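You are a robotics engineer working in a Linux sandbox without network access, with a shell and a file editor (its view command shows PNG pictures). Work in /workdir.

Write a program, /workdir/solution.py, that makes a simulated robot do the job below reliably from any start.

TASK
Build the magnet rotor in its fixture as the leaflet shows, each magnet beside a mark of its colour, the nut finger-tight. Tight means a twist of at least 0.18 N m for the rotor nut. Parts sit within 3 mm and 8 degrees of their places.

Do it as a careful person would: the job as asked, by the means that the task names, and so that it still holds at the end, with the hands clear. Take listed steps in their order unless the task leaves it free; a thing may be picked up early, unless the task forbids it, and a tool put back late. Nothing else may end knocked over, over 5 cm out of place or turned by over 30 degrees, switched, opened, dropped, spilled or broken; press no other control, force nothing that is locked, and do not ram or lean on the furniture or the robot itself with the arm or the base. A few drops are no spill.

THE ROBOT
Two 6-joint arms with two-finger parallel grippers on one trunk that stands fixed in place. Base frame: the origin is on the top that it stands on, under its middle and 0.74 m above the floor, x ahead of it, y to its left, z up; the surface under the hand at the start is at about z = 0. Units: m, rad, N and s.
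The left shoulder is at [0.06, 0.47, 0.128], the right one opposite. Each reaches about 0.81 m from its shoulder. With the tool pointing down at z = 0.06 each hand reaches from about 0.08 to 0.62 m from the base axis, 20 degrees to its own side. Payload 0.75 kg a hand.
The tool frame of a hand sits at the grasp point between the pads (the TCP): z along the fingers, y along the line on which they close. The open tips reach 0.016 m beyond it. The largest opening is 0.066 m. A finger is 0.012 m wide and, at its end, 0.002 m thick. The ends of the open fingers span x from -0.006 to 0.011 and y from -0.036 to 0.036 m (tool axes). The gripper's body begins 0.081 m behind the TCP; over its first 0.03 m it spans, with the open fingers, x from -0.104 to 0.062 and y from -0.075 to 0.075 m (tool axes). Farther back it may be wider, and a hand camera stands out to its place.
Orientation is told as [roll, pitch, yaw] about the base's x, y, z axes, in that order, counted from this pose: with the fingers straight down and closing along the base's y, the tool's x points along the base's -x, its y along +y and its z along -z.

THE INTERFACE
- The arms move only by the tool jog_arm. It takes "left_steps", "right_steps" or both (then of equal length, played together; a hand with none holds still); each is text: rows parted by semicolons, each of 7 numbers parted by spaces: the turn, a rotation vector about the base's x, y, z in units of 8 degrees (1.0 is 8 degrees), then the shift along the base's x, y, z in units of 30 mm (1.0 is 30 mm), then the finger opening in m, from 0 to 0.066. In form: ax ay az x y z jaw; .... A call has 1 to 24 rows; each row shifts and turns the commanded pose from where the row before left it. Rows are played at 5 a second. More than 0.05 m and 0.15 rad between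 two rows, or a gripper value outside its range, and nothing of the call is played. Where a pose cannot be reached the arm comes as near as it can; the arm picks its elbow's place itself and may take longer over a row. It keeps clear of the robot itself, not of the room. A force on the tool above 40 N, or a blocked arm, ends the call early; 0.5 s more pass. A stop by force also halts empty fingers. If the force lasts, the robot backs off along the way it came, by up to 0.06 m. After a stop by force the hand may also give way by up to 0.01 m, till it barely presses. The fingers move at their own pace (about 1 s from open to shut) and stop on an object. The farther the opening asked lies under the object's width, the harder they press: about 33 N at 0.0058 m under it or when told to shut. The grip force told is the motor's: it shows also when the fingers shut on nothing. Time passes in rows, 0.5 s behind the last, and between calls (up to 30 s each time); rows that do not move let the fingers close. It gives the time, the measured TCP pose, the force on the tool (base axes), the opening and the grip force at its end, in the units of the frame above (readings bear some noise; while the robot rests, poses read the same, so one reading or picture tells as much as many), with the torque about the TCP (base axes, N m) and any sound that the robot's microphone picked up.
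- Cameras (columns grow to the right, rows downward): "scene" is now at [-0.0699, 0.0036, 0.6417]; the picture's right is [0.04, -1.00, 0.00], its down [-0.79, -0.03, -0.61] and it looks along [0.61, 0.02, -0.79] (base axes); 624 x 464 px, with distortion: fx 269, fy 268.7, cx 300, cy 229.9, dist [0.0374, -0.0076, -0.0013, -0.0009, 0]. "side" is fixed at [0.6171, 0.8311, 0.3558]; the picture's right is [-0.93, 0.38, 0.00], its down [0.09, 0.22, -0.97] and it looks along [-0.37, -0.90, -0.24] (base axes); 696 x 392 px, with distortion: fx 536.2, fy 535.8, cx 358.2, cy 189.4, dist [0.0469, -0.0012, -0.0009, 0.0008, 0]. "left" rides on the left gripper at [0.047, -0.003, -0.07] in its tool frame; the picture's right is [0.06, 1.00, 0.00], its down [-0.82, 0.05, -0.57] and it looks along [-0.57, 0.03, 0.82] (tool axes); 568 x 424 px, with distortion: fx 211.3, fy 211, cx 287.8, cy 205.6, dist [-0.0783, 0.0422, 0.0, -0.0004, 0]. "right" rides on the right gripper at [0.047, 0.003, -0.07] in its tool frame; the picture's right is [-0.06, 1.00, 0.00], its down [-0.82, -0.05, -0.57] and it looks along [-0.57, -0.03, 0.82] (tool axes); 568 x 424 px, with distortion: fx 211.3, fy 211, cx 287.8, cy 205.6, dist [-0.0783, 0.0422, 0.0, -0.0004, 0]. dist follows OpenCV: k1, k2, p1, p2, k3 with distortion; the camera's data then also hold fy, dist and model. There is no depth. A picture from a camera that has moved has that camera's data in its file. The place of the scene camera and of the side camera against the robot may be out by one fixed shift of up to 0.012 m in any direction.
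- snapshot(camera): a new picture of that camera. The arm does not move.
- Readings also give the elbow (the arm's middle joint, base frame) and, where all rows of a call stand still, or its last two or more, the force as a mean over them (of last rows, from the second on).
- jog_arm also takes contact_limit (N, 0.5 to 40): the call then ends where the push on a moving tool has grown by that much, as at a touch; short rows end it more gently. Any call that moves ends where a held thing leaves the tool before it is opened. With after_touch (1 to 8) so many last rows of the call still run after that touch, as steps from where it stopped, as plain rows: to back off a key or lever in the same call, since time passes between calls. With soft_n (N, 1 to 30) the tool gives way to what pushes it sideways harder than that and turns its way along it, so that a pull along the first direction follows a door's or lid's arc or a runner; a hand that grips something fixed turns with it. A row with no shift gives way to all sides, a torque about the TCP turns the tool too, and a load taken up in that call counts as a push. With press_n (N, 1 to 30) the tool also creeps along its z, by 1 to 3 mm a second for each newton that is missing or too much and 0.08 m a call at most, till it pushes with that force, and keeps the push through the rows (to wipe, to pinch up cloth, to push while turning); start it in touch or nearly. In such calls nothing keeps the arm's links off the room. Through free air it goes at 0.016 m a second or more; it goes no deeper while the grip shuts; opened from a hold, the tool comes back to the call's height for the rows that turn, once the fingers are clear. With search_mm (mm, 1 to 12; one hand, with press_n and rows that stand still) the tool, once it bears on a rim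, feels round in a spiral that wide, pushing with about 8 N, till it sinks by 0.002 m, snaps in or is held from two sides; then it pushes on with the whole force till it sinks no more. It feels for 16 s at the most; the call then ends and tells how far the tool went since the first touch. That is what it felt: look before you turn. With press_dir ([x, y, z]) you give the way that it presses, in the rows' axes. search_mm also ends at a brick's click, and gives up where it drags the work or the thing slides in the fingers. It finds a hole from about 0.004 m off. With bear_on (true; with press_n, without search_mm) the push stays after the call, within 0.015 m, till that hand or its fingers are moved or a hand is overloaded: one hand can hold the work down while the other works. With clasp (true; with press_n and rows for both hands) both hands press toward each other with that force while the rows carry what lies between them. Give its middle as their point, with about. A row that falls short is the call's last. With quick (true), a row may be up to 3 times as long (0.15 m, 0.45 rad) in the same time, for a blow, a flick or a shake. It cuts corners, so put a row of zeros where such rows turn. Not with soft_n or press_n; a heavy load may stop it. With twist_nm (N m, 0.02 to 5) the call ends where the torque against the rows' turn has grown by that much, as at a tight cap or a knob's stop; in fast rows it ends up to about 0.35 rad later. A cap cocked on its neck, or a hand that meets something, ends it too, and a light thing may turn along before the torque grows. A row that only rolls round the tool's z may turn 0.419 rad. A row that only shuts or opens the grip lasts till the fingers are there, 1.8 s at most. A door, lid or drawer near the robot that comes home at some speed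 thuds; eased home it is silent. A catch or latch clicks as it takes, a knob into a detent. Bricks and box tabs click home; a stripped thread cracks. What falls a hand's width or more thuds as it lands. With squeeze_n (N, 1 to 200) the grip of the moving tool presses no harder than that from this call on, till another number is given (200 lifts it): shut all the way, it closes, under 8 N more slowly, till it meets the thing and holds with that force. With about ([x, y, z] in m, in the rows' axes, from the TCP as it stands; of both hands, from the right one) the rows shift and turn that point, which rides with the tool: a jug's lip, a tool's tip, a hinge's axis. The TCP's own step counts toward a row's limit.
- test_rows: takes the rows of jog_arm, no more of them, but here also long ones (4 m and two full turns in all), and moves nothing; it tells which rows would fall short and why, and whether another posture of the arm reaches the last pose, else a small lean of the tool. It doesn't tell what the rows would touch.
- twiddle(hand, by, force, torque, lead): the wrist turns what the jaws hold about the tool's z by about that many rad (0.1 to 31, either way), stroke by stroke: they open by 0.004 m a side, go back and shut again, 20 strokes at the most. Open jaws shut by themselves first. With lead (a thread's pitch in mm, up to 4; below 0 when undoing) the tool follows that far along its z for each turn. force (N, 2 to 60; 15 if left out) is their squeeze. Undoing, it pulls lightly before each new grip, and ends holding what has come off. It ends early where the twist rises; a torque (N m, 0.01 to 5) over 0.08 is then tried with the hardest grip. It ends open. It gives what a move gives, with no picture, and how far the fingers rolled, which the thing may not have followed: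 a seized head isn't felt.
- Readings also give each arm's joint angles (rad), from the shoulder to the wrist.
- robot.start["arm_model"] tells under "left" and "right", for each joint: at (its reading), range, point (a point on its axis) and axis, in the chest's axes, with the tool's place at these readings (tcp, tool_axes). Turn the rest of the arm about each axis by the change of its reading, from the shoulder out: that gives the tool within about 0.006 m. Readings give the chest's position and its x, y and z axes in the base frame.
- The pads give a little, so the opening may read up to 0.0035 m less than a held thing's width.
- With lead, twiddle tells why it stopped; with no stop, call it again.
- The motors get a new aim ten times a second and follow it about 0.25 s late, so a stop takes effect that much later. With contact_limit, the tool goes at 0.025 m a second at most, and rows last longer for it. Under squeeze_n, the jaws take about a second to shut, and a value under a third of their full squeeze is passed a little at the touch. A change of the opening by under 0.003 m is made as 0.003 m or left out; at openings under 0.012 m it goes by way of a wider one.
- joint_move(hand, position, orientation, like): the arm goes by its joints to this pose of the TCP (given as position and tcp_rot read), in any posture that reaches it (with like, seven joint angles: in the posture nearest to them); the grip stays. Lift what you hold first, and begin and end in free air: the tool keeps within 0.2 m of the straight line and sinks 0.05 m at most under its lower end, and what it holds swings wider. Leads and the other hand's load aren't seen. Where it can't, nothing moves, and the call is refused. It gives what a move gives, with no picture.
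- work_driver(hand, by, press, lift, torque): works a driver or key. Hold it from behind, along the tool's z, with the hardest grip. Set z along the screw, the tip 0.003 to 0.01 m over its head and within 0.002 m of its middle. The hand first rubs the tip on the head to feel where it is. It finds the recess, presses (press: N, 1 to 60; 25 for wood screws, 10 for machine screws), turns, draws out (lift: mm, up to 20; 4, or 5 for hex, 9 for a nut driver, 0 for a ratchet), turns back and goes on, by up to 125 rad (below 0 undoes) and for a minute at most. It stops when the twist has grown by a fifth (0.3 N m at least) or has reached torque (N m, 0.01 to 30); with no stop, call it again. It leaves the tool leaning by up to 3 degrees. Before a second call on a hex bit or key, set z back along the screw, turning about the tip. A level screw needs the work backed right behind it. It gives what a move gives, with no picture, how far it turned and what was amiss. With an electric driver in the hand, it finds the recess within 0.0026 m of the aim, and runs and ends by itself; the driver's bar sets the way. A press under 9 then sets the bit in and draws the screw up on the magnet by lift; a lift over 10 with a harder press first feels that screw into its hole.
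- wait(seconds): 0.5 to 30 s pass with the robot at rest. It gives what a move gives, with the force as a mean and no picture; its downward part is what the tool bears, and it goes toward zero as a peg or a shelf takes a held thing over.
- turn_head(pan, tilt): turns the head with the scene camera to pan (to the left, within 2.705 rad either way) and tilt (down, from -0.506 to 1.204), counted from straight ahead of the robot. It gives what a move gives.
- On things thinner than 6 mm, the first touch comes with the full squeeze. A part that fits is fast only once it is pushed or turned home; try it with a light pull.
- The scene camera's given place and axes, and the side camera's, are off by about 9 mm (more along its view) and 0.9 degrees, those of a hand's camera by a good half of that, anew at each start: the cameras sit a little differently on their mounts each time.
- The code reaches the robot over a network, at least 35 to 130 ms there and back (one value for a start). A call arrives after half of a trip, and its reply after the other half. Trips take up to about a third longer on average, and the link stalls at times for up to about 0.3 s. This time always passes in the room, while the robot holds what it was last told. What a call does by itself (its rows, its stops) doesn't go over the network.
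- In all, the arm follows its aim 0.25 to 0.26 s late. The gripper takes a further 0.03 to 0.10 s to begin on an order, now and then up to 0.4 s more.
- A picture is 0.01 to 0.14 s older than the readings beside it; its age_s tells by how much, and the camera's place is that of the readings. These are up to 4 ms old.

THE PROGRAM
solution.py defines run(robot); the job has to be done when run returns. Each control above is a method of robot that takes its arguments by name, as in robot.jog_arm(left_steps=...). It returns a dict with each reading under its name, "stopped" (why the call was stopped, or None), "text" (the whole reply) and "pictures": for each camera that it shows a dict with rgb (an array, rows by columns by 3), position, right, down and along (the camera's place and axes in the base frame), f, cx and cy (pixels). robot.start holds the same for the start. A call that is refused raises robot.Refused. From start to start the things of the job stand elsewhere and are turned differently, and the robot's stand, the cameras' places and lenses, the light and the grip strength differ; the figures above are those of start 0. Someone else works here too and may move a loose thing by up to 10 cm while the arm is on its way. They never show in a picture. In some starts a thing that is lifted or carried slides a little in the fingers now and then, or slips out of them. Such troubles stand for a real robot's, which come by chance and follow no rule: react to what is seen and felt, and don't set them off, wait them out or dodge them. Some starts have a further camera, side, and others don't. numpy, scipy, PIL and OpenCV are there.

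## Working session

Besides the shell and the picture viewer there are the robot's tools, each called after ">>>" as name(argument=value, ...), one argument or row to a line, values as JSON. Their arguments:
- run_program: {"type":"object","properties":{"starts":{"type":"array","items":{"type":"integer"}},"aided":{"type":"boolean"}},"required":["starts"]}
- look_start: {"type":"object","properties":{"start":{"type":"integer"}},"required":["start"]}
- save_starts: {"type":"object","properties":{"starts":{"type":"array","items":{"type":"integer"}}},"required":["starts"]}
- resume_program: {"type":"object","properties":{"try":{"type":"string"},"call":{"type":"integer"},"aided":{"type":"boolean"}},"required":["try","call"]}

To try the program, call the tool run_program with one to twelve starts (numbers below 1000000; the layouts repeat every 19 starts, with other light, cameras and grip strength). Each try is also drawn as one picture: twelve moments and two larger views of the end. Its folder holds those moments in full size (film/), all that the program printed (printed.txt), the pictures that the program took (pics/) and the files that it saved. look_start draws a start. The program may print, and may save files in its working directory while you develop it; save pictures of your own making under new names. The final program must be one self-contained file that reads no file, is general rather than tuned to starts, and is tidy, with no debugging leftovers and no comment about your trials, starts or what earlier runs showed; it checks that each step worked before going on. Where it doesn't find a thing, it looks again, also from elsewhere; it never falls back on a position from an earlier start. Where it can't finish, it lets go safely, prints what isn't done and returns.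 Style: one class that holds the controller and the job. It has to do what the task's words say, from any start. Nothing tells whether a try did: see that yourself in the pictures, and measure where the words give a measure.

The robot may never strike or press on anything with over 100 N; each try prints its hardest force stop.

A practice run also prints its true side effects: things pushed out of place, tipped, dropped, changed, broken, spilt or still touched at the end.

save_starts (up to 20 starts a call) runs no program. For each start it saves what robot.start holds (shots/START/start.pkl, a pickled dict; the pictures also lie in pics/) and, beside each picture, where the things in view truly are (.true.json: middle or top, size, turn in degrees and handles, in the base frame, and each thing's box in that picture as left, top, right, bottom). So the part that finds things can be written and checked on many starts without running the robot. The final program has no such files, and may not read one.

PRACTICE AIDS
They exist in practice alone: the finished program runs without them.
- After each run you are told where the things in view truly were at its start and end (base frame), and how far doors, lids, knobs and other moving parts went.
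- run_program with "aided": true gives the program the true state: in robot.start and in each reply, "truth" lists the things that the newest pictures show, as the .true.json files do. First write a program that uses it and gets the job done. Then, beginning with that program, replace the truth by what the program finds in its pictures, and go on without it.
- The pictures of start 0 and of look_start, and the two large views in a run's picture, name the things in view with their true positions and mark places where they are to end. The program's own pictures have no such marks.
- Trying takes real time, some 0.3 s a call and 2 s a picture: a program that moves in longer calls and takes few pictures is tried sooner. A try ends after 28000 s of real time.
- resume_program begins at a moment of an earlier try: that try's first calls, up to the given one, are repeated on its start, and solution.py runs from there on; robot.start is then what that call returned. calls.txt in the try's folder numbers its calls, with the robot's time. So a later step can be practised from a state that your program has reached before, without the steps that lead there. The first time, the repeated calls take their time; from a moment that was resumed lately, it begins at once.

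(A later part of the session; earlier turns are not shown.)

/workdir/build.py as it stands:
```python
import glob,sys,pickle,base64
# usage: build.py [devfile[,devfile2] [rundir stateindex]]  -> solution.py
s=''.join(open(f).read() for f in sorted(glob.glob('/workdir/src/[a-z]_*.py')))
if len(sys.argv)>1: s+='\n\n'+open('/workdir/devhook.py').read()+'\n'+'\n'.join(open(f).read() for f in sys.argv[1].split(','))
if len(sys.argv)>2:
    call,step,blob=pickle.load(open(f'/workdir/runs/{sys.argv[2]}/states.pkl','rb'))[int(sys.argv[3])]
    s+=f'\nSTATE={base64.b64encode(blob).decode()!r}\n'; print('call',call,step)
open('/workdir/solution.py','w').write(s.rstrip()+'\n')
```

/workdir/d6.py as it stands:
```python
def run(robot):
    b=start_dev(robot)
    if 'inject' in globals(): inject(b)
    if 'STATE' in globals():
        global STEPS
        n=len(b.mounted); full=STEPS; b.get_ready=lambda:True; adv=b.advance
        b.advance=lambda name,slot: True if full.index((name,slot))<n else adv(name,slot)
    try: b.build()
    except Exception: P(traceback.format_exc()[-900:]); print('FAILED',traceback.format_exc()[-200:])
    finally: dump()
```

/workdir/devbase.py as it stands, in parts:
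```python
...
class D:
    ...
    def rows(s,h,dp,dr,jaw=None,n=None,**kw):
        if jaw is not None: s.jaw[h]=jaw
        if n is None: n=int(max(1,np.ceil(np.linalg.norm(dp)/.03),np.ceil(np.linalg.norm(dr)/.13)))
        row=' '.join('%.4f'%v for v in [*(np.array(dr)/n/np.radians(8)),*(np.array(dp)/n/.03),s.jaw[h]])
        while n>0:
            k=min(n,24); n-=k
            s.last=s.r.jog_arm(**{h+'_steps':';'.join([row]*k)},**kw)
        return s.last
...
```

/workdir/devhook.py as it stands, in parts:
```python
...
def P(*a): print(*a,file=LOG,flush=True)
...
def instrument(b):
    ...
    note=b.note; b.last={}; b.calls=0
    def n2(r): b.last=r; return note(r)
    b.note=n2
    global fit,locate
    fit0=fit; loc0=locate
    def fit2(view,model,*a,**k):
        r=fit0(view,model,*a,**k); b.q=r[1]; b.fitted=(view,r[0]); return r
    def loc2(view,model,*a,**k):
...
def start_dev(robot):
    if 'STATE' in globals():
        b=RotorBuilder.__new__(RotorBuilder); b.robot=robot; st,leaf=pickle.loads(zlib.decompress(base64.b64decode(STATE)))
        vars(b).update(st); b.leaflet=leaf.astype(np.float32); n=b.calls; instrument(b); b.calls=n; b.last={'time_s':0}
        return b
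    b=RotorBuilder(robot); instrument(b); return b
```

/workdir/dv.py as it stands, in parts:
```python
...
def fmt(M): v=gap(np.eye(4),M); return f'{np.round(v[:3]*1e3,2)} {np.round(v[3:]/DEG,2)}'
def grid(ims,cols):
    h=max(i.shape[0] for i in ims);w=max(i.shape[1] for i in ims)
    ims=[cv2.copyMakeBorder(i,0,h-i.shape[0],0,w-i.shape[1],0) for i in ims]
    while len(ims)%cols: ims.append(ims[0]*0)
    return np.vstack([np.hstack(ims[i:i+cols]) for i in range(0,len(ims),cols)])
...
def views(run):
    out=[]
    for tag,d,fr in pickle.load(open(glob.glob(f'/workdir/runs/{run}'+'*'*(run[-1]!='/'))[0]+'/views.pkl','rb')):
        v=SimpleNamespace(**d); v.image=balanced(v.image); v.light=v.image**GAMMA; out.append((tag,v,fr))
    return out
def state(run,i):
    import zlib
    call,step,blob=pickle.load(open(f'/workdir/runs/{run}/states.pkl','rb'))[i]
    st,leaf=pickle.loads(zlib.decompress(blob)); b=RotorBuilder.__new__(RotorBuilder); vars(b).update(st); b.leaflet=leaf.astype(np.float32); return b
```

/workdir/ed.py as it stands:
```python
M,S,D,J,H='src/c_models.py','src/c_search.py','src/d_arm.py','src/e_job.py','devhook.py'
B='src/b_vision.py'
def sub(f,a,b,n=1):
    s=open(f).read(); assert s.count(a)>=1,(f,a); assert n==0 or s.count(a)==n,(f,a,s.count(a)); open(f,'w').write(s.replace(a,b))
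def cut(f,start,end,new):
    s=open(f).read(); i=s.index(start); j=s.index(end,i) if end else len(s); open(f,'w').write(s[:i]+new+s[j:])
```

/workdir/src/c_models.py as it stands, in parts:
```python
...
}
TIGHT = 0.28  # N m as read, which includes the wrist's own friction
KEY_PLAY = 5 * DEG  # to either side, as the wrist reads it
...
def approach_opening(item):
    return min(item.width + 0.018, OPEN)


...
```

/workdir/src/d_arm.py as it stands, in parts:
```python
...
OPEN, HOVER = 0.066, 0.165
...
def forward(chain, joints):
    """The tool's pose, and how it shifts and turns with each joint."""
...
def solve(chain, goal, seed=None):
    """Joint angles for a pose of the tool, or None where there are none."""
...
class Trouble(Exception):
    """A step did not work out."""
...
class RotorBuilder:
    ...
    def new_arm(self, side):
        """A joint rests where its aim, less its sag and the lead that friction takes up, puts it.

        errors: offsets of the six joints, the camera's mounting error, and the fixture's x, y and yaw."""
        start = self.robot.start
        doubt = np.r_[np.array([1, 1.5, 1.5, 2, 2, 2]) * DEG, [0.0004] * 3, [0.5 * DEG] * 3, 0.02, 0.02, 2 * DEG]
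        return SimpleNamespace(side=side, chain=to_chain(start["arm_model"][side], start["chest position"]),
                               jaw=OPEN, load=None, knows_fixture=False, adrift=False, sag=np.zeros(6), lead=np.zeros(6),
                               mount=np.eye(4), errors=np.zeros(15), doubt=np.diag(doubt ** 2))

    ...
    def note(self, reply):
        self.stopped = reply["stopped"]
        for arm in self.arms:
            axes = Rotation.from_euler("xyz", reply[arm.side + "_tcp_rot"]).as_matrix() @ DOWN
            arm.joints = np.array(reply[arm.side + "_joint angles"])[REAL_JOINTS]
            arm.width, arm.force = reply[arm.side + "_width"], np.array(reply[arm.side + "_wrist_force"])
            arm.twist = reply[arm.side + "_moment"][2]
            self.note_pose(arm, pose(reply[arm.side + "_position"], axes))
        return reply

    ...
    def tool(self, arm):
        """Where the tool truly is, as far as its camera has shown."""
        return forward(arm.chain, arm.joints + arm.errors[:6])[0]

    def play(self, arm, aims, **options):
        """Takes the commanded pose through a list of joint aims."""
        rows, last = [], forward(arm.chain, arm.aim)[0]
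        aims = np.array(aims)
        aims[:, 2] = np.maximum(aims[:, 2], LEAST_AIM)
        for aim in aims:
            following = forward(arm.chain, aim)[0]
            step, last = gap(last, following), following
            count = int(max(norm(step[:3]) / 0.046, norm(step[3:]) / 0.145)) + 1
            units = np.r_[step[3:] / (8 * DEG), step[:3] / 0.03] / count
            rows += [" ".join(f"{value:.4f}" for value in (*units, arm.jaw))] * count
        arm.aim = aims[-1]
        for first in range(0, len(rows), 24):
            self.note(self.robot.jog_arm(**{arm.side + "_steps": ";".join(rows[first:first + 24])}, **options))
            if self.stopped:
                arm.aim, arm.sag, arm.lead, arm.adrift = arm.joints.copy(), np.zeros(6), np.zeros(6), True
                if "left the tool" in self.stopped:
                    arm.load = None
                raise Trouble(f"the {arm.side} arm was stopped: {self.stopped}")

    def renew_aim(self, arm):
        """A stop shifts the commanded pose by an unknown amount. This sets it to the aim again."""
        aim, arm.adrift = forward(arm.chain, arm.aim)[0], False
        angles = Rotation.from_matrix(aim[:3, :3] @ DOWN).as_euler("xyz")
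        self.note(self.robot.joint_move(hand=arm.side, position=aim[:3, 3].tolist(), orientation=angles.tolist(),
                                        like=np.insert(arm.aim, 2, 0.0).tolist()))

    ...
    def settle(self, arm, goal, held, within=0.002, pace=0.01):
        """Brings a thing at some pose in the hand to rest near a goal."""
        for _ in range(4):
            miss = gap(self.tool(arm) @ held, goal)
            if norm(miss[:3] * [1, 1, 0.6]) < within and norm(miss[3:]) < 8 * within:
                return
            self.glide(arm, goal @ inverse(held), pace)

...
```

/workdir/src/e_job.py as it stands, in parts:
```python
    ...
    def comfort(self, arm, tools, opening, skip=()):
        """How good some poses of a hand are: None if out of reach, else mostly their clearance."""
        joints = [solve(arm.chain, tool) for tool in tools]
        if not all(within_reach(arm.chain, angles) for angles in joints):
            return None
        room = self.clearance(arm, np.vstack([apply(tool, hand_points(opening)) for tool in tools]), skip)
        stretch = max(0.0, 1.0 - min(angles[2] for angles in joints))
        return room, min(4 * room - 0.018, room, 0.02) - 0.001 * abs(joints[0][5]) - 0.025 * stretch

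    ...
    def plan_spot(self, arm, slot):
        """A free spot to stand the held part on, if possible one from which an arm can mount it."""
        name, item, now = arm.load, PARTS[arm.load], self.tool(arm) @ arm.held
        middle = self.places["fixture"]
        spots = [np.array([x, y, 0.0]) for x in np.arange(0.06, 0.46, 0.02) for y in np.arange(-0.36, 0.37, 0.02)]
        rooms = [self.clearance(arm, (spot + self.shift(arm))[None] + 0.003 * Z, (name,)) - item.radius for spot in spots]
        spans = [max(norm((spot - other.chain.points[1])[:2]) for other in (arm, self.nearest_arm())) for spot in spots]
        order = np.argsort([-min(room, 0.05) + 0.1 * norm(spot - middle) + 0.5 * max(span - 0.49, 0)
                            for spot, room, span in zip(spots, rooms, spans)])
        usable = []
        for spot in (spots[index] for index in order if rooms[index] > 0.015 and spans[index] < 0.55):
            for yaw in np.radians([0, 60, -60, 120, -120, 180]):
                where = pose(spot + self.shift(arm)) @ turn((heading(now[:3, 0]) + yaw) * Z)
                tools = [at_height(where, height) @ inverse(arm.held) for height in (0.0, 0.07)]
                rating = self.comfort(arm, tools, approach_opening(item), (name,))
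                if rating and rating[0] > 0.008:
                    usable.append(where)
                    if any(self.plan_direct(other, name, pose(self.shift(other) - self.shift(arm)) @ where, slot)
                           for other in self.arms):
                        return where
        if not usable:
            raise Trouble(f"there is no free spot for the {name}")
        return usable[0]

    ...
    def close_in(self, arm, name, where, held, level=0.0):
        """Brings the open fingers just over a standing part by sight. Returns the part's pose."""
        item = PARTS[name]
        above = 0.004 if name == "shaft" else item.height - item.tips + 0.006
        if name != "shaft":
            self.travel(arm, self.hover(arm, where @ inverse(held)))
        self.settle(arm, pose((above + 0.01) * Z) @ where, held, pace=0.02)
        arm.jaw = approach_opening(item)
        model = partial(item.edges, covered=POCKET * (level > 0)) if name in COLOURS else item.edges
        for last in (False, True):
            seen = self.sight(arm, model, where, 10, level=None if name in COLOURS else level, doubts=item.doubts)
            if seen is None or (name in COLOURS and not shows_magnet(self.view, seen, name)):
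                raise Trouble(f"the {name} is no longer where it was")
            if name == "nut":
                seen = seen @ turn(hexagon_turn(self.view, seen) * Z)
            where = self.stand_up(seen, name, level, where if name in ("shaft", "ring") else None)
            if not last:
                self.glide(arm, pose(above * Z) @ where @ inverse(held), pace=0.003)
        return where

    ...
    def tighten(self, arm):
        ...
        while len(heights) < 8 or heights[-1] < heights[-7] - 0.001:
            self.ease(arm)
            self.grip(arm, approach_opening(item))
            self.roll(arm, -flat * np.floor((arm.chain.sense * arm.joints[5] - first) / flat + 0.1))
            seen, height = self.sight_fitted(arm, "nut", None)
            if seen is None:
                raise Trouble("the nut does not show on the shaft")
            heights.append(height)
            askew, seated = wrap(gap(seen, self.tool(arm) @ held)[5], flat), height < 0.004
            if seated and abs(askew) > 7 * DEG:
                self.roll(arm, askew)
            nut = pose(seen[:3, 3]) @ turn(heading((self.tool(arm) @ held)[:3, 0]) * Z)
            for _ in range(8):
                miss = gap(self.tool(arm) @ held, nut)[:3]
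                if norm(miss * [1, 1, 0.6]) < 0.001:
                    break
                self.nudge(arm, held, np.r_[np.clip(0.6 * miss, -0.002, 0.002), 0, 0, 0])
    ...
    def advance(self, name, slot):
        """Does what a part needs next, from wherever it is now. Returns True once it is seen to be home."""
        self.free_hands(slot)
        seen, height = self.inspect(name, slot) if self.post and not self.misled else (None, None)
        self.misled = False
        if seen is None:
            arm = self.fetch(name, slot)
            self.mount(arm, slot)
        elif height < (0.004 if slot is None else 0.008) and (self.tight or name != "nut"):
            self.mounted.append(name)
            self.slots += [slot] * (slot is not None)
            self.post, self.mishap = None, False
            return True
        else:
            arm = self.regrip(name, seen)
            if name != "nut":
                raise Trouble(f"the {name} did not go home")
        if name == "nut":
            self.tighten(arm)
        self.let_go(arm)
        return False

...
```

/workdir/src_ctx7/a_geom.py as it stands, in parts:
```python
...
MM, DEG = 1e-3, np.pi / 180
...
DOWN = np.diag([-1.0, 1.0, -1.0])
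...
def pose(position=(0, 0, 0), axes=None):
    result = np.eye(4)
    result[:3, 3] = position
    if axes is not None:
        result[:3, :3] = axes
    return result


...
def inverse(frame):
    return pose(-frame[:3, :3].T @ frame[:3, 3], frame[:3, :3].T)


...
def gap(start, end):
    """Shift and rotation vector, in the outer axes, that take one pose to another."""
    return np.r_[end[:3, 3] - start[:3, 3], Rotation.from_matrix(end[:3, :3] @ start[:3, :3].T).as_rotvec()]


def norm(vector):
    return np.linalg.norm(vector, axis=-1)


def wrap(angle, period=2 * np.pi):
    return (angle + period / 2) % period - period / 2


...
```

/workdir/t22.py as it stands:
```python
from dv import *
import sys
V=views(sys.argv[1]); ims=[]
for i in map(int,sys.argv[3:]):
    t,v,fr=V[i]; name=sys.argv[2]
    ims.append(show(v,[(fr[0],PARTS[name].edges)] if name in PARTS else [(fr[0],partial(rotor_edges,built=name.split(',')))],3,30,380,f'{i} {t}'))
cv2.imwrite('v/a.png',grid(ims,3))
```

```bash
cd /workdir && awk -F' ' '{print}' runs/037_start38/calls.txt | awk 'NR>=285 && NR<=345' | cut -c1-200; ls runs/037_start38 runs/037_start38/film
```

```text
285 338.8 s snapshot
286 340.1 s jog_arm
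287 342.2 s jog_arm
288 342.2 s snapshot
289 343.9 s jog_arm
290 343.9 s snapshot
291 345.1 s jog_arm
292 346.1 s jog_arm
293 347.1 s jog_arm
294 348.0 s jog_arm
295 349.0 s jog_arm
296 349.9 s jog_arm
297 351.5 s jog_arm
298 353.3 s jog_arm
299 353.3 s snapshot
300 355.6 s jog_arm
301 359.0 s jog_arm
302 361.0 s jog_arm
303 361.9 s jog_arm
304 362.0 s snapshot
305 362.1 s snapshot
306 363.6 s jog_arm
307 363.6 s snapshot
308 363.7 s snapshot
309 364.8 s jog_arm
310 365.8 s jog_arm
311 366.8 s jog_arm
312 367.7 s jog_arm
313 368.8 s jog_arm
314 369.8 s jog_arm
315 370.7 s jog_arm
316 371.7 s jog_arm
317 372.7 s jog_arm
318 373.6 s jog_arm
319 374.6 s jog_arm
320 375.6 s jog_arm
321 376.9 s jog_arm
322 378.5 s jog_arm
323 379.9 s jog_arm
324 381.8 s jog_arm
325 381.9 s snapshot
326 386.9 s jog_arm
327 388.7 s jog_arm
328 388.7 s snapshot
329 390.3 s jog_arm
330 391.7 s jog_arm
331 392.4 s jog_arm
332 393.2 s jog_arm
333 394.2 s jog_arm
334 394.2 s snapshot
335 397.7 s jog_arm
336 397.7 s snapshot
337 398.7 s jog_arm
338 399.7 s jog_arm
339 400.7 s jog_arm
340 401.6 s jog_arm
341 402.6 s jog_arm
342 403.6 s jog_arm
343 404.5 s jog_arm
344 405.5 s jog_arm
345 406.5 s jog_arm
runs/037_start38:
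calls.txt
film
film.png
log.txt
pics
printed.txt
solution.py
states.pkl
views.pkl

runs/037_start38/film:
00_0s.png
01_40s.png
02_77s.png
03_126s.png
04_170s.png
05_257s.png
06_356s.png
07_498s.png
08_562s.png
09_655s.png
10_694s.png
11_772s.png
```

```bash
cd /workdir && cat > t39.py <<'E'
from dv import *
V=views('037_start38'); b=state('037_start38',9); arm=b.arms[0]
print('limits',arm.chain.limits.round(2).T)
for i in range(60,71):
    t,v,fr=V[i]
    if t.startswith('held'): print(i,t,fmt(fr[1]@inverse(pose(axes=DOWN))), solve(arm.chain,fr[1]).round(2))
    else: print(i,t,fmt(fr[2]@inverse(pose(axes=DOWN))),fr[1].round(2))
for k in (8,9,10): a=state('037_start38',k).arms[0]; print(k,'sag',(a.sag/DEG).round(1),'aim',a.aim.round(2),a.joints.round(2))
cv2.imwrite('v/a.png',grid([V[i][1].image[...,::-1].astype(np.uint8) for i in (65,66,68,69)],2))
E
python t39.py
```

```text
limits [[-3.05 -1.82  0.03 -3.05 -1.83 -3.05]
 [ 3.05  1.22  3.11  3.05  2.2   3.05]]
60 core_edges1 [191.1  -97.12 158.82] [ 0.59 -0.92 90.68] [ 1.24  0.13  1.64 -0.01  1.35 -0.38]
61 held red [189.35 -95.79 154.21] [ 1.31 -0.75 90.51] [ 1.23  0.13  1.65  0.01  1.34 -0.35]
62 core_edges1 [189.36 -95.88 154.18] [ 1.29 -0.68 90.29] [ 1.24  0.14  1.65  0.01  1.33 -0.38]
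63 core_edges1 [187.84 -94.01 165.44] [ 1.26 -0.64 90.3 ] [ 1.24  0.13  1.61  0.01  1.37 -0.38]
64 tray_edges [ 152.67 -352.33  167.02] [-1.13 31.53 -2.46] [ 0.54 -0.38  2.25  0.27  1.74  0.48]
65 magnet_edgesred0.016 [ 147.65 -362.12  101.46] [ 0.16 33.44 -1.98] [ 0.49 -0.28  2.43  0.27  1.51  0.35]
66 magnet_edgesred0.016 [ 139.5  -364.14  101.81] [-0.08 34.69 -1.81] [ 0.5  -0.3   2.45  0.28  1.52  0.35]
67 held red [ 135.19 -367.22  109.43] [-1.4  38.8   1.67] [ 0.5  -0.26  2.43  0.28  1.6   0.39]
68 held red [  89.48 -133.38   72.82] [  26.12   10.87 -114.12] [ 1.63 -0.1   2.3  -0.43  0.66 -2.32]
69 magnet_edgesred [  96.08 -118.86  178.26] [-2.92  1.15 61.09] [ 1.48  0.02  1.7  -0.01  1.45  0.32]
70 magnet_edgesred [ 109.23 -126.71  207.38] [ 1.64 -1.55 62.64] [ 1.43 -0.06  1.71 -0.    1.45  0.25]
8 sag [ 0.1 -0.1 -1.  -0.5  0.4  0.1] aim [ 1.24  0.12  1.6  -0.    1.38 -0.38] [ 1.24  0.13  1.61  0.01  1.37 -0.38]
9 sag [ 1.3  3.6  5.7 -1.1 -5.7  2. ] aim [ 1.5   0.08  1.84 -0.02  1.26  0.35] [ 1.48  0.02  1.7  -0.01  1.45  0.32]
10 sag [ 1.7  1.   5.7 -1.1 -5.7  1.6] aim [ 1.46 -0.03  1.87 -0.02  1.25  0.28] [ 1.43 -0.06  1.71 -0.    1.45  0.25]
```

View /workdir/v/a.png

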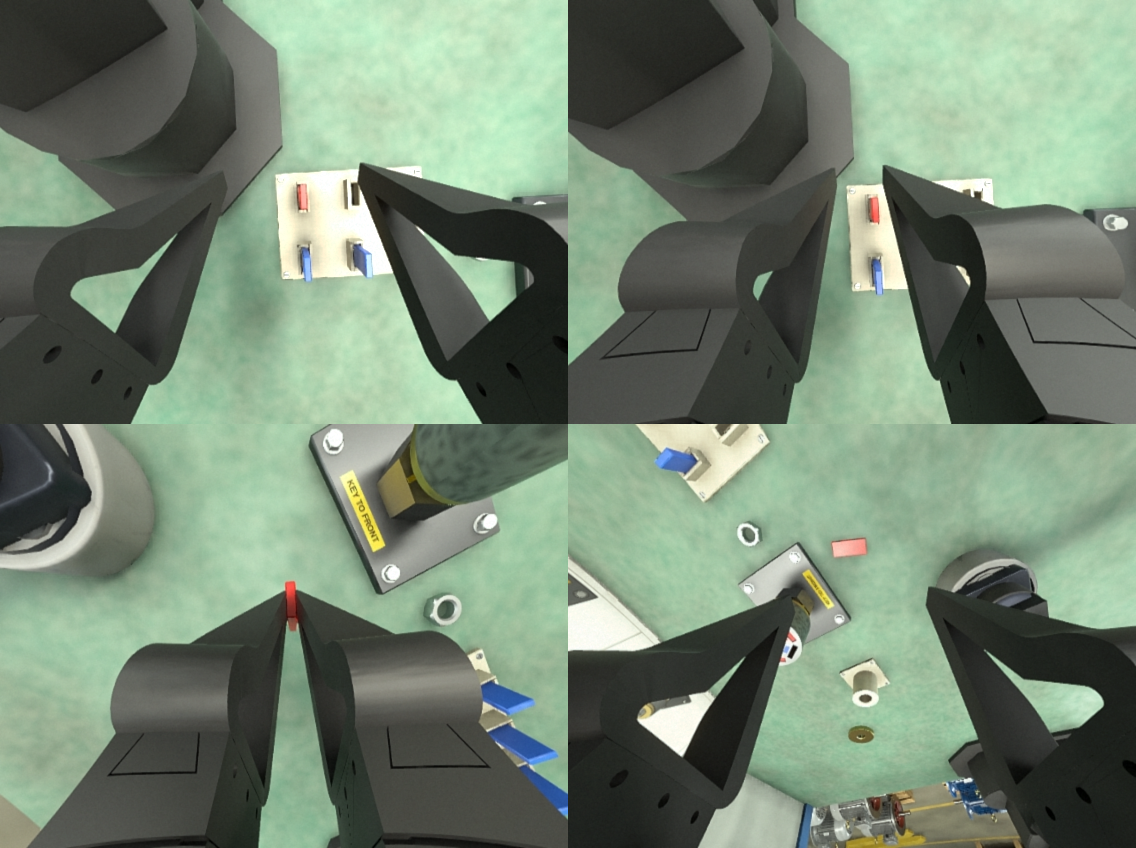

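```bash
cd /workdir && awk '/===== red 5/{f=1} f' runs/032_start19/log.txt | cut -c1-250 | head -12; python - <<'E'
from ed import *
sub(H,'''    def n2(r): b.last=r; return note(r)
''','''    def n2(r):
        b.last=r; odd=[l for l in r.get('text','').split('\\n') if l and not l.startswith(('time_s','left_','right_','chest','head'))]
        if odd: P('   TEXT',r.get('time_s'),' | '.join(odd)[:400])
        return note(r)
''')
E
cat > d14.py <<'E'
def inject(b):
    gl=b.glide
    def g2(arm,goal,*a,**k):
        gl(arm,goal,*a,**k); P('  glide',fmt(goal@inverse(pose(axes=DOWN))),'miss',np.round(gap(goal,b.tool(arm))[:3]*1e3),'aimoff',np.round(gap(forward(arm.chain,arm.aim)[0],arm.read)[:3]*1e3),arm.joints.round(2))
    b.glide=g2
    def stop(*a): raise SystemError
    b.grasp=stop
E
python build.py d6.py,d14.py 037_start38 8
```

```text
===== red 5 [9]
363 plan_pick red right direct=False lean 32
370 sight #59 r tray_edges q0.96 [0.3 0.3 1.1] [0.1 0.1 0.6]
374 sight #60 r magnet_edgesred0.016 q0.90 [  0.1  -2.  -10.3] [ 0.4 -0.4 -1.2]
376 sight #61 r magnet_edgesred0.016 q0.91 [-0.6 -1.4 -6.3] [-1.4 -1.4 -1.4]
378 sink None (0.4,0.5,15.3|4) (1.1,0.0,11.4|5) (0.3,-0.6,7.7|5) F5 e2.48
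382 sink None (0.3,-0.6,7.7|5) (0.6,-0.1,5.6|3) (-0.0,-0.0,3.8|4) (-0.1,-0.0,2.1|4) (0.5,0.2,0.2|4) F5 e2.49
385 held #62 red q0.67 w3.8 [-1.6  0.   0.8] [-0.1  4.9 -0. ]
394 held #63 red q0.67 w3.8 [-0.  -0.2 -2.2] [ 0.2 -0.1  0.1]
402 sink red (-0.2,0.1,7.5|4) (-0.2,-0.1,5.7|4) (-0.3,-0.4,4.0|3) (-0.9,-1.3,0.9|2) (-0.4,-0.9,0.4|2) (-0.3,-0.1,-0.9|3) (-0.3,-0.2,-2.4|9) (-0.3,-0.3,-2.4|9) F12 e0.90
408 put_down {'ring': array([278., 208.]), 'nut': array([ 198., -202.]), 'red': array([ 320., -100.])}
408 plan_pick red right direct=True lean 0
call 325 ('red', 5)
```

>>> resume_program(
  try="037_start38",
  call=325,
  aided=true,
)

```text
start 38: the program ran to its end; ended at 396 s after 11 calls; force stops 0; side effects: none; picture: runs/038_start38/film.png
truly, at the start (base frame, m): collared shaft middle [0.295, -0.2, 0.06], turned -121.0 degrees; rotor core middle [0.263, 0.075, 0.02], turned -37.0 degrees; red magnet middle [0.149, -0.266, 0.026], turned -90.0 degrees; blue magnet middle [0.201, -0.266, 0.026], turned -90.0 degrees; red magnet middle [0.149, -0.31, 0.026], turned -90.0 degrees; blue magnet middle [0.201, -0.31, 0.026], turned -90.0 degrees; red magnet middle [0.149, -0.354, 0.026], turned -90.0 degrees; blue magnet middle [0.201, -0.354, 0.026], turned -90.0 degrees; balance ring middle [0.292, 0.217, 0.005], turned 112.0 degrees; rotor nut middle [0.202, -0.195, 0.006], turned -6.0 degrees; leaflet middle [0.533, -0.206, 0.133], turned -105.0 degrees
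truly, at the end (base frame, m): collared shaft middle [0.21, -0.1, 0.07], turned -90.0 degrees; rotor core middle [0.21, -0.1, 0.078], turned -90.0 degrees; red magnet middle [0.22, -0.082, 0.078], turned 60.0 degrees; blue magnet middle [0.201, -0.266, 0.026], turned -90.0 degrees; red magnet middle [0.189, -0.1, 0.078], turned -1.0 degrees; blue magnet middle [0.201, -0.31, 0.026], turned -90.0 degrees; red magnet middle [0.149, -0.354, 0.026], turned -90.0 degrees; blue magnet middle [0.201, -0.354, 0.026], turned -90.0 degrees; balance ring middle [0.292, 0.217, 0.005], turned 112.0 degrees; rotor nut middle [0.202, -0.195, 0.006], turned -6.0 degrees; leaflet middle [0.533, -0.206, 0.133], turned -105.0 degrees
FAILED f.grasp(arm, colour, where, held)
    ~~~~~~~~~~^^^^^^^^^^^^^^^^^^^^^^^^^^
  File "solution.py", line 1787, in stop
    def stop(*a): raise SystemError
                  ^^^^^^^^^^^^^^^^^
SystemError
```

```bash
cd /workdir && cut -c1-420 runs/038_start38/log.txt | head -40; grep -h "travel miss" runs/03[257]_*/log.txt | awk '{gsub(/[\[\]]/," "); m=sqrt($4*$4+$5*$5+$6*$6); if (m>15) print}' | wc -l; grep -c "travel miss" runs/03[257]_*/log.txt | tr '\n' ' '
```

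```text
===== red 5 [0]
0 plan_pick red right direct=False lean 32
   TEXT 386.8 right joints allow a turn about the tool's z of: [2.269, -3.665]
  glide [ 165.  -271.2  165.4] [ 0.  31.5  0. ] miss [ 0. -1.  5.] aimoff [-0. -1. -0.] [ 0.77 -0.19  2.07  0.35  1.65  0.69]
   TEXT 388.6 right joints allow a turn about the tool's z of: [2.443, -3.491]
  glide [ 154.7 -350.6  165.4] [ 0.  31.5  0. ] miss [ 0. -0.  3.] aimoff [-0.  0.  2.] [ 0.55 -0.37  2.25  0.27  1.74  0.48]
389 sight #0 r tray_edges q0.94 [ 0.  -2.7  1.2] [ 0.  -0.1 -0.5]
   TEXT 389.9 right joints allow a turn about the tool's z of: [2.443, -3.491]
  glide [ 154.3 -353.1  166.4] [ 0.1 31.5 -0.5] miss [ 1.  0. -0.] aimoff [-1. -2.  2.] [ 0.53 -0.38  2.25  0.27  1.73  0.47]
   TEXT 391.5 right hand out of reach, approached as far as the arm can: row 5 (row 5: the arm would meet the robot's body; short by 0.018 m and 0.0 rad) | right joints allow a turn about the tool's z of: [2.618, -3.316]
  glide [ 154.3 -353.1   77. ] [ 0.1 31.5 -0.5] miss [-3. -2. 19.] aimoff [-1. -2. 25.] [ 0.52 -0.26  2.42  0.27  1.47  0.39]
   TEXT 392.3 right hand out of reach, approached as far as the arm can: row 1 (row 1: the arm would meet the robot's body; short by 0.017 m and 0.017 rad) | right joints allow a turn about the tool's z of: [2.618, -3.316]
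  glide [ 154.3 -353.1   77. ] [ 0.1 31.5 -0.5] miss [-3. -2. 19.] aimoff [-3. -3. 41.] [ 0.52 -0.26  2.42  0.27  1.47  0.39]
   TEXT 393.1 right hand out of reach, approached as far as the arm can: row 1 (row 1: the arm would meet the robot's body; short by 0.009 m and 0.017 rad) | right joints allow a turn about the tool's z of: [2.618, -3.316]
  glide [ 154.3 -353.1   77. ] [ 0.1 31.5 -0.5] miss [-3. -2. 19.] aimoff [ 2. -1. 49.] [ 0.52 -0.26  2.42  0.27  1.47  0.39]
   TEXT 393.9 right hand out of reach, approached as far as the arm can: row 1 (row 1: the arm would meet the robot's body; short by 0.007 m and 0.017 rad) | right joints allow a turn about the tool's z of: [2.618, -3.316]
  glide [ 154.3 -353.1   77. ] [ 0.1 31.5 -0.5] miss [-3. -2. 18.] aimoff [ 7.  1. 51.] [ 0.52 -0.26  2.42  0.27  1.47  0.39]
394 sight #1 r magnet_edgesred0.016 q0.97 [  0.5  -1.  -10.3] [ 0.   0.  -0.1]
   TEXT 396.3 right hand out of reach, approached as far as the arm can: row 8 (row 8: the arm would meet the robot's body; short by 0.003 m and 0.0 rad) | right joints allow a turn about the tool's z of: [2.618, -3.316]
  glide [ 155.1 -354.1   67. ] [ 0.2 31.5 -0.6] miss [-10.  -4.  34.] aimoff [ 7.  2. 67.] [ 0.53 -0.28  2.42  0.27  1.5   0.38]
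396 sight #2 r magnet_edgesred0.016 q0.70 [-1.   1.2 -6.5] [ 2.2 -0.  -0.4]
~~~~^^^^^^^^^^^^
  File "solution.py", line 1777, in <lambda>
    b.advance=lambda name,slot: True if full.index((name,slot))<n else adv(name,slot)
                                                                       ~~~^^^^^^^^^^^
  File "solution.py", line 1761, in fp2
    try: return fp(*a)
                ~~^^^^
  File "solution.py", line 1625, in advance
    arm = self.fetch(name, slot)
  File "solution.py", line 1598, in fetch
    arm, direct = self.pick_loose(name, slot) if name in self.places else self.pick_magnet(name, slot)
                                                                          ~~~~~~~~~~~~~~~~^^^^^^^^^^^^
  File "solution.py", line 1352, in pick_magnet
    self.grasp(arm, colour, where, held)
    ~~~~~~~~~~^^^^^^^^^^^^^^^^^^^^^^^^^^
  File "solution.py", line 1787, in stop
    def stop(*a): raise SystemError
                  ^^^^^^^^^^^^^^^^^
SystemError
33
runs/032_start19/log.txt:2 runs/032_start20/log.txt:5 runs/032_start23/log.txt:5 runs/032_start26/log.txt:3 runs/032_start29/log.txt:3 runs/032_start30/log.txt:3 runs/035_start31/log.txt:17 runs/035_start32/log.txt:2 runs/035_start33/log.txt:2 runs/035_start35/log.txt:2 runs/035_start36/log.txt:6 runs/035_start37/log.txt:6 runs/037_start31/log.txt:6 runs/037_start37/log.txt:6 runs/037_start38/log.txt:33 runs/037_start40/log.txt:1 runs/037_start41/log.txt:3 runs/037_start46/log.txt:8 
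```

```bash
cd /workdir && python - <<'E'
from ed import *
cut(D,'''            self.note(self.robot.jog_arm(''','''    def renew_aim''','''            reply = self.note(self.robot.jog_arm(**{arm.side + "_steps": ";".join(rows[first:first + 24])}, **options))
            why = reply["stopped"]
            if not why and "out of reach" in reply["text"]:
                why = "it came too near the robot's body"
                arm.barred.append(self.tool(arm))
            if why:
                arm.aim, arm.sag, arm.lead, arm.adrift = arm.joints.copy(), np.zeros(6), np.zeros(6), True
                if "left the tool" in why:
                    arm.load = None
                raise Trouble(f"the {arm.side} arm was stopped: {why}")

''')
sub(D,'''        self.stopped = reply["stopped"]
''','')
sub(D,'''jaw=OPEN, load=None, knows_fixture=False, adrift=False, sag=np.zeros(6), lead=np.zeros(6),
                               mount=np.eye(4), errors''','''jaw=OPEN, load=None, knows_fixture=False, adrift=False, barred=[], sag=np.zeros(6),
                               lead=np.zeros(6), mount=np.eye(4), errors''')
sub(J,'''        return room, min(4 * room - 0.018, room, 0.02) - 0.001 * abs(joints[0][5]) - 0.025 * stretch''',
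'''        refusals = sum(norm(gap(tools[0], barred) * [1, 1, 0, 0.2, 0.2, 0.2]) < 0.04 for barred in arm.barred)
        return room, min(4 * room - 0.018, room, 0.02) - 0.001 * abs(joints[0][5]) - 0.025 * stretch - 0.1 * refusals''')
sub(J,'''        self.settle(arm, pose((above + 0.01) * Z) @ where, held, pace=0.02)
        arm.jaw = approach_opening(item)
''','''        arm.jaw = approach_opening(item)
        self.settle(arm, pose((above + 0.01) * Z) @ where, held, pace=0.02)
''')
sub(J,"if rating and rating[0] > 0.008:\n                    usable","if rating and rating[0] > 0.008 and rating[1] > -0.05:\n                    usable")
sub(H,"'chest','head'))]","'chest','head')) and 'joints allow' not in l]")
sub(H,"vars(b).update(st); b.leaflet=leaf.astype(np.float32); n=b.calls;","vars(b).update(st); b.leaflet=leaf.astype(np.float32); [vars(a).setdefault('barred',[]) for a in b.arms]; n=b.calls;")
E
grep -n "stopped" src/*.py; grep -h "jump" runs/037_start38/log.txt | head; python t22.py 037_start31 shaft 0 >/dev/null; grep -n -B3 "sight_fitted \(ring\|shaft\)" runs/037_start31/log.txt runs/037_start37/log.txt runs/037_start41/log.txt | cut -c1-330
```

```text
src/d_arm.py:118:            why = reply["stopped"]
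src/d_arm.py:126:                raise Trouble(f"the {arm.side} arm was stopped: {why}")
   jump [-0.5  0.   0.2  0.5  0.2  1.2] now [-0.5  0.   0.2  0.5  0.2  1.2] [209. -99.]
   jump [ 0.2  0.2 -0.5  2.2 -1.8 -0.3] now [ 0.2  0.2 -0.5  2.2 -1.8 -0.3] [ 212. -105.]
   jump [-0.   0.6 -1.2  0.1  0.5  0. ] now [-0.4 -0.1  0.   0.4  0.3  1.6] [209. -98.]
   jump [ 0.4  0.2  0.3 -0.4 -0.   2.8] now [-0.1  0.1  0.4 -0.   0.4  4.9] [207. -98.]
   jump [ 0.  -0.1 -0.7  0.7  1.1  0.1] now [-0.1  0.  -0.3  0.7  1.5  4.9] [207. -98.]
   jump [-0.   1.4 -0.1 -0.2 -1.5 -1. ] now [-0.1  1.8 -0.8  1.   0.3  4. ] [207. -97.]
   jump [-0.   0.2  0.1 -1.1 -0.3 -0.6] now [-0.1  2.  -0.7 -0.1  0.   3.3] [207. -97.]
runs/037_start31/log.txt-39-118 sink shaft (0.5,-0.0,21.9|0) (-0.2,0.2,19.1|1) (0.1,-0.2,17.0|2) (0.5,-0.7,14.2|2) (0.7,-0.5,12.3|3) (-0.0,-0.6,7.6|2) (0.5,-0.4,3.6|2) (0.5,-0.7,0.3|2) (0.9,-1.0,-1.1|7) (1.9,-1.6,-1.1|10) (2.2,-1.7,-1.2|12) F15 e1.31
runs/037_start31/log.txt-40------ shaft None [1]
runs/037_start31/log.txt-41-126 sight #25 l rotor_edges01 q1.00 [-0.4 -0.1  0.2] [ 0.2 -0.   0.2]
runs/037_start31/log.txt:42:126 sight_fitted shaft h -3.9
--
runs/037_start31/log.txt-317-1168 sink ring (-0.4,-0.4,26.1|1) (-0.5,0.1,21.4|-1) (-0.2,-0.4,20.2|2) (-0.3,0.1,15.3|1) (-0.3,0.4,12.9|1) (-0.9,0.5,9.2|-0) (-0.4,0.0,7.0|0) (-0.1,0.9,2.4|0) (-0.3,0.8,-1.1|1) (-0.2,0.8,-1.7|2) F11 e1.17
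runs/037_start31/log.txt-318------ ring None [17]
runs/037_start31/log.txt-319-1175 sight #168 l rotor_edges81 q0.83 [ 0.2 -0.3  0.3] [ 0.6  0.2 -0. ]
runs/037_start31/log.txt:320:1175 sight_fitted ring h -4.1
--
runs/037_start37/log.txt-35-103 sink shaft (0.8,-0.9,19.9|-4) (0.6,-1.1,17.5|0) (0.7,-0.9,14.6|-0) (0.8,-1.0,12.6|0) (0.7,-0.9,9.7|-0) (1.1,-0.7,6.4|1) (0.7,-0.3,2.4|0) (1.0,-0.3,-0.9|1) (1.1,-0.3,-1.3|5) (1.1,0.0,-1.4|6) (1.4,0.1,-1.4|6) (1.4,0.4,-1.1|7) (1.5,0.5,-1.1|8) (2.1,1.1,-1.2|9) (2.7,1.2,-1.1|9) (2.9,1.2,-1.1|11) F16 e
runs/037_start37/log.txt-36------ shaft None [1]
runs/037_start37/log.txt-37-110 sight #22 r rotor_edges01 q0.98 [ 1.3 -1.4  0. ] [0.4 0.3 0.6]
runs/037_start37/log.txt:38:110 sight_fitted shaft h -2.7
--
runs/037_start37/log.txt-246------ ring None [17]
runs/037_start37/log.txt-247-   jump [-0.1 -0.   0.1  0.3 -1.1  0.1] now [ 1.   0.1 -0.5  5.  -3.4  1.4] [301. -22.]
runs/037_start37/log.txt-248-692 sight #124 l rotor_edges81 q0.84 [ 1.6 -6.3  0.1] [ 0.2  0.  -0. ]
runs/037_start37/log.txt:249:692 sight_fitted ring h -4.0
--
runs/037_start41/log.txt-35-100 sink shaft (0.8,-0.2,22.5|0) (0.7,-0.3,20.8|5) (3.2,-1.5,20.3|10) (3.0,-1.0,17.6|3) (2.0,-0.7,14.3|3) (1.8,-0.7,9.9|3) (1.6,-1.2,7.4|7) (1.6,-1.6,4.9|9) (1.9,-2.2,1.9|9) (2.1,-2.3,-0.9|9) (2.0,-2.6,-1.8|15) F16 e1.80
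runs/037_start41/log.txt-36------ shaft None [1]
runs/037_start41/log.txt-37-108 sight #21 l rotor_edges01 q1.00 [-0.5  1.2  0.3] [ 0.5  0.1 -0.1]
runs/037_start41/log.txt:38:108 sight_fitted shaft h -1.3
--
runs/037_start41/log.txt-254-917 sink ring (-0.6,0.1,25.9|2) (-0.4,0.5,22.7|3) (-0.2,-0.4,19.2|3) (-0.3,-0.1,15.4|3) (-0.5,0.1,11.2|3) (-0.4,0.0,6.6|4) (-0.5,0.6,2.7|3) (-0.4,0.1,-1.4|3) (-0.3,-0.2,-1.9|5) F5 e1.66
runs/037_start41/log.txt-255------ ring None [17]
runs/037_start41/log.txt-256-924 sight #130 l rotor_edges81 q0.84 [ 0.6 -0.2  0.3] [ 0.6  0.4 -0.2]
runs/037_start41/log.txt:257:924 sight_fitted ring h -3.8
```

```bash
cd /workdir && python - <<'E'
from ed import *
sub(J,"askew, seated = wrap(gap(seen, self.tool(arm) @ held)[5], flat), height < 0.004","askew, seated = wrap(gap(seen, self.tool(arm) @ held)[5], flat), height < HOME")
sub(J,"elif height < (0.004 if slot is None else 0.008) and","elif height < (HOME if slot is None else 0.008) and")
sub(M,"TIGHT = 0.28","HOME = 0.0052  # how far over its seat a picture may put a part that is home\nTIGHT = 0.28")
E
python build.py d6.py
```

```text
(no output)
```

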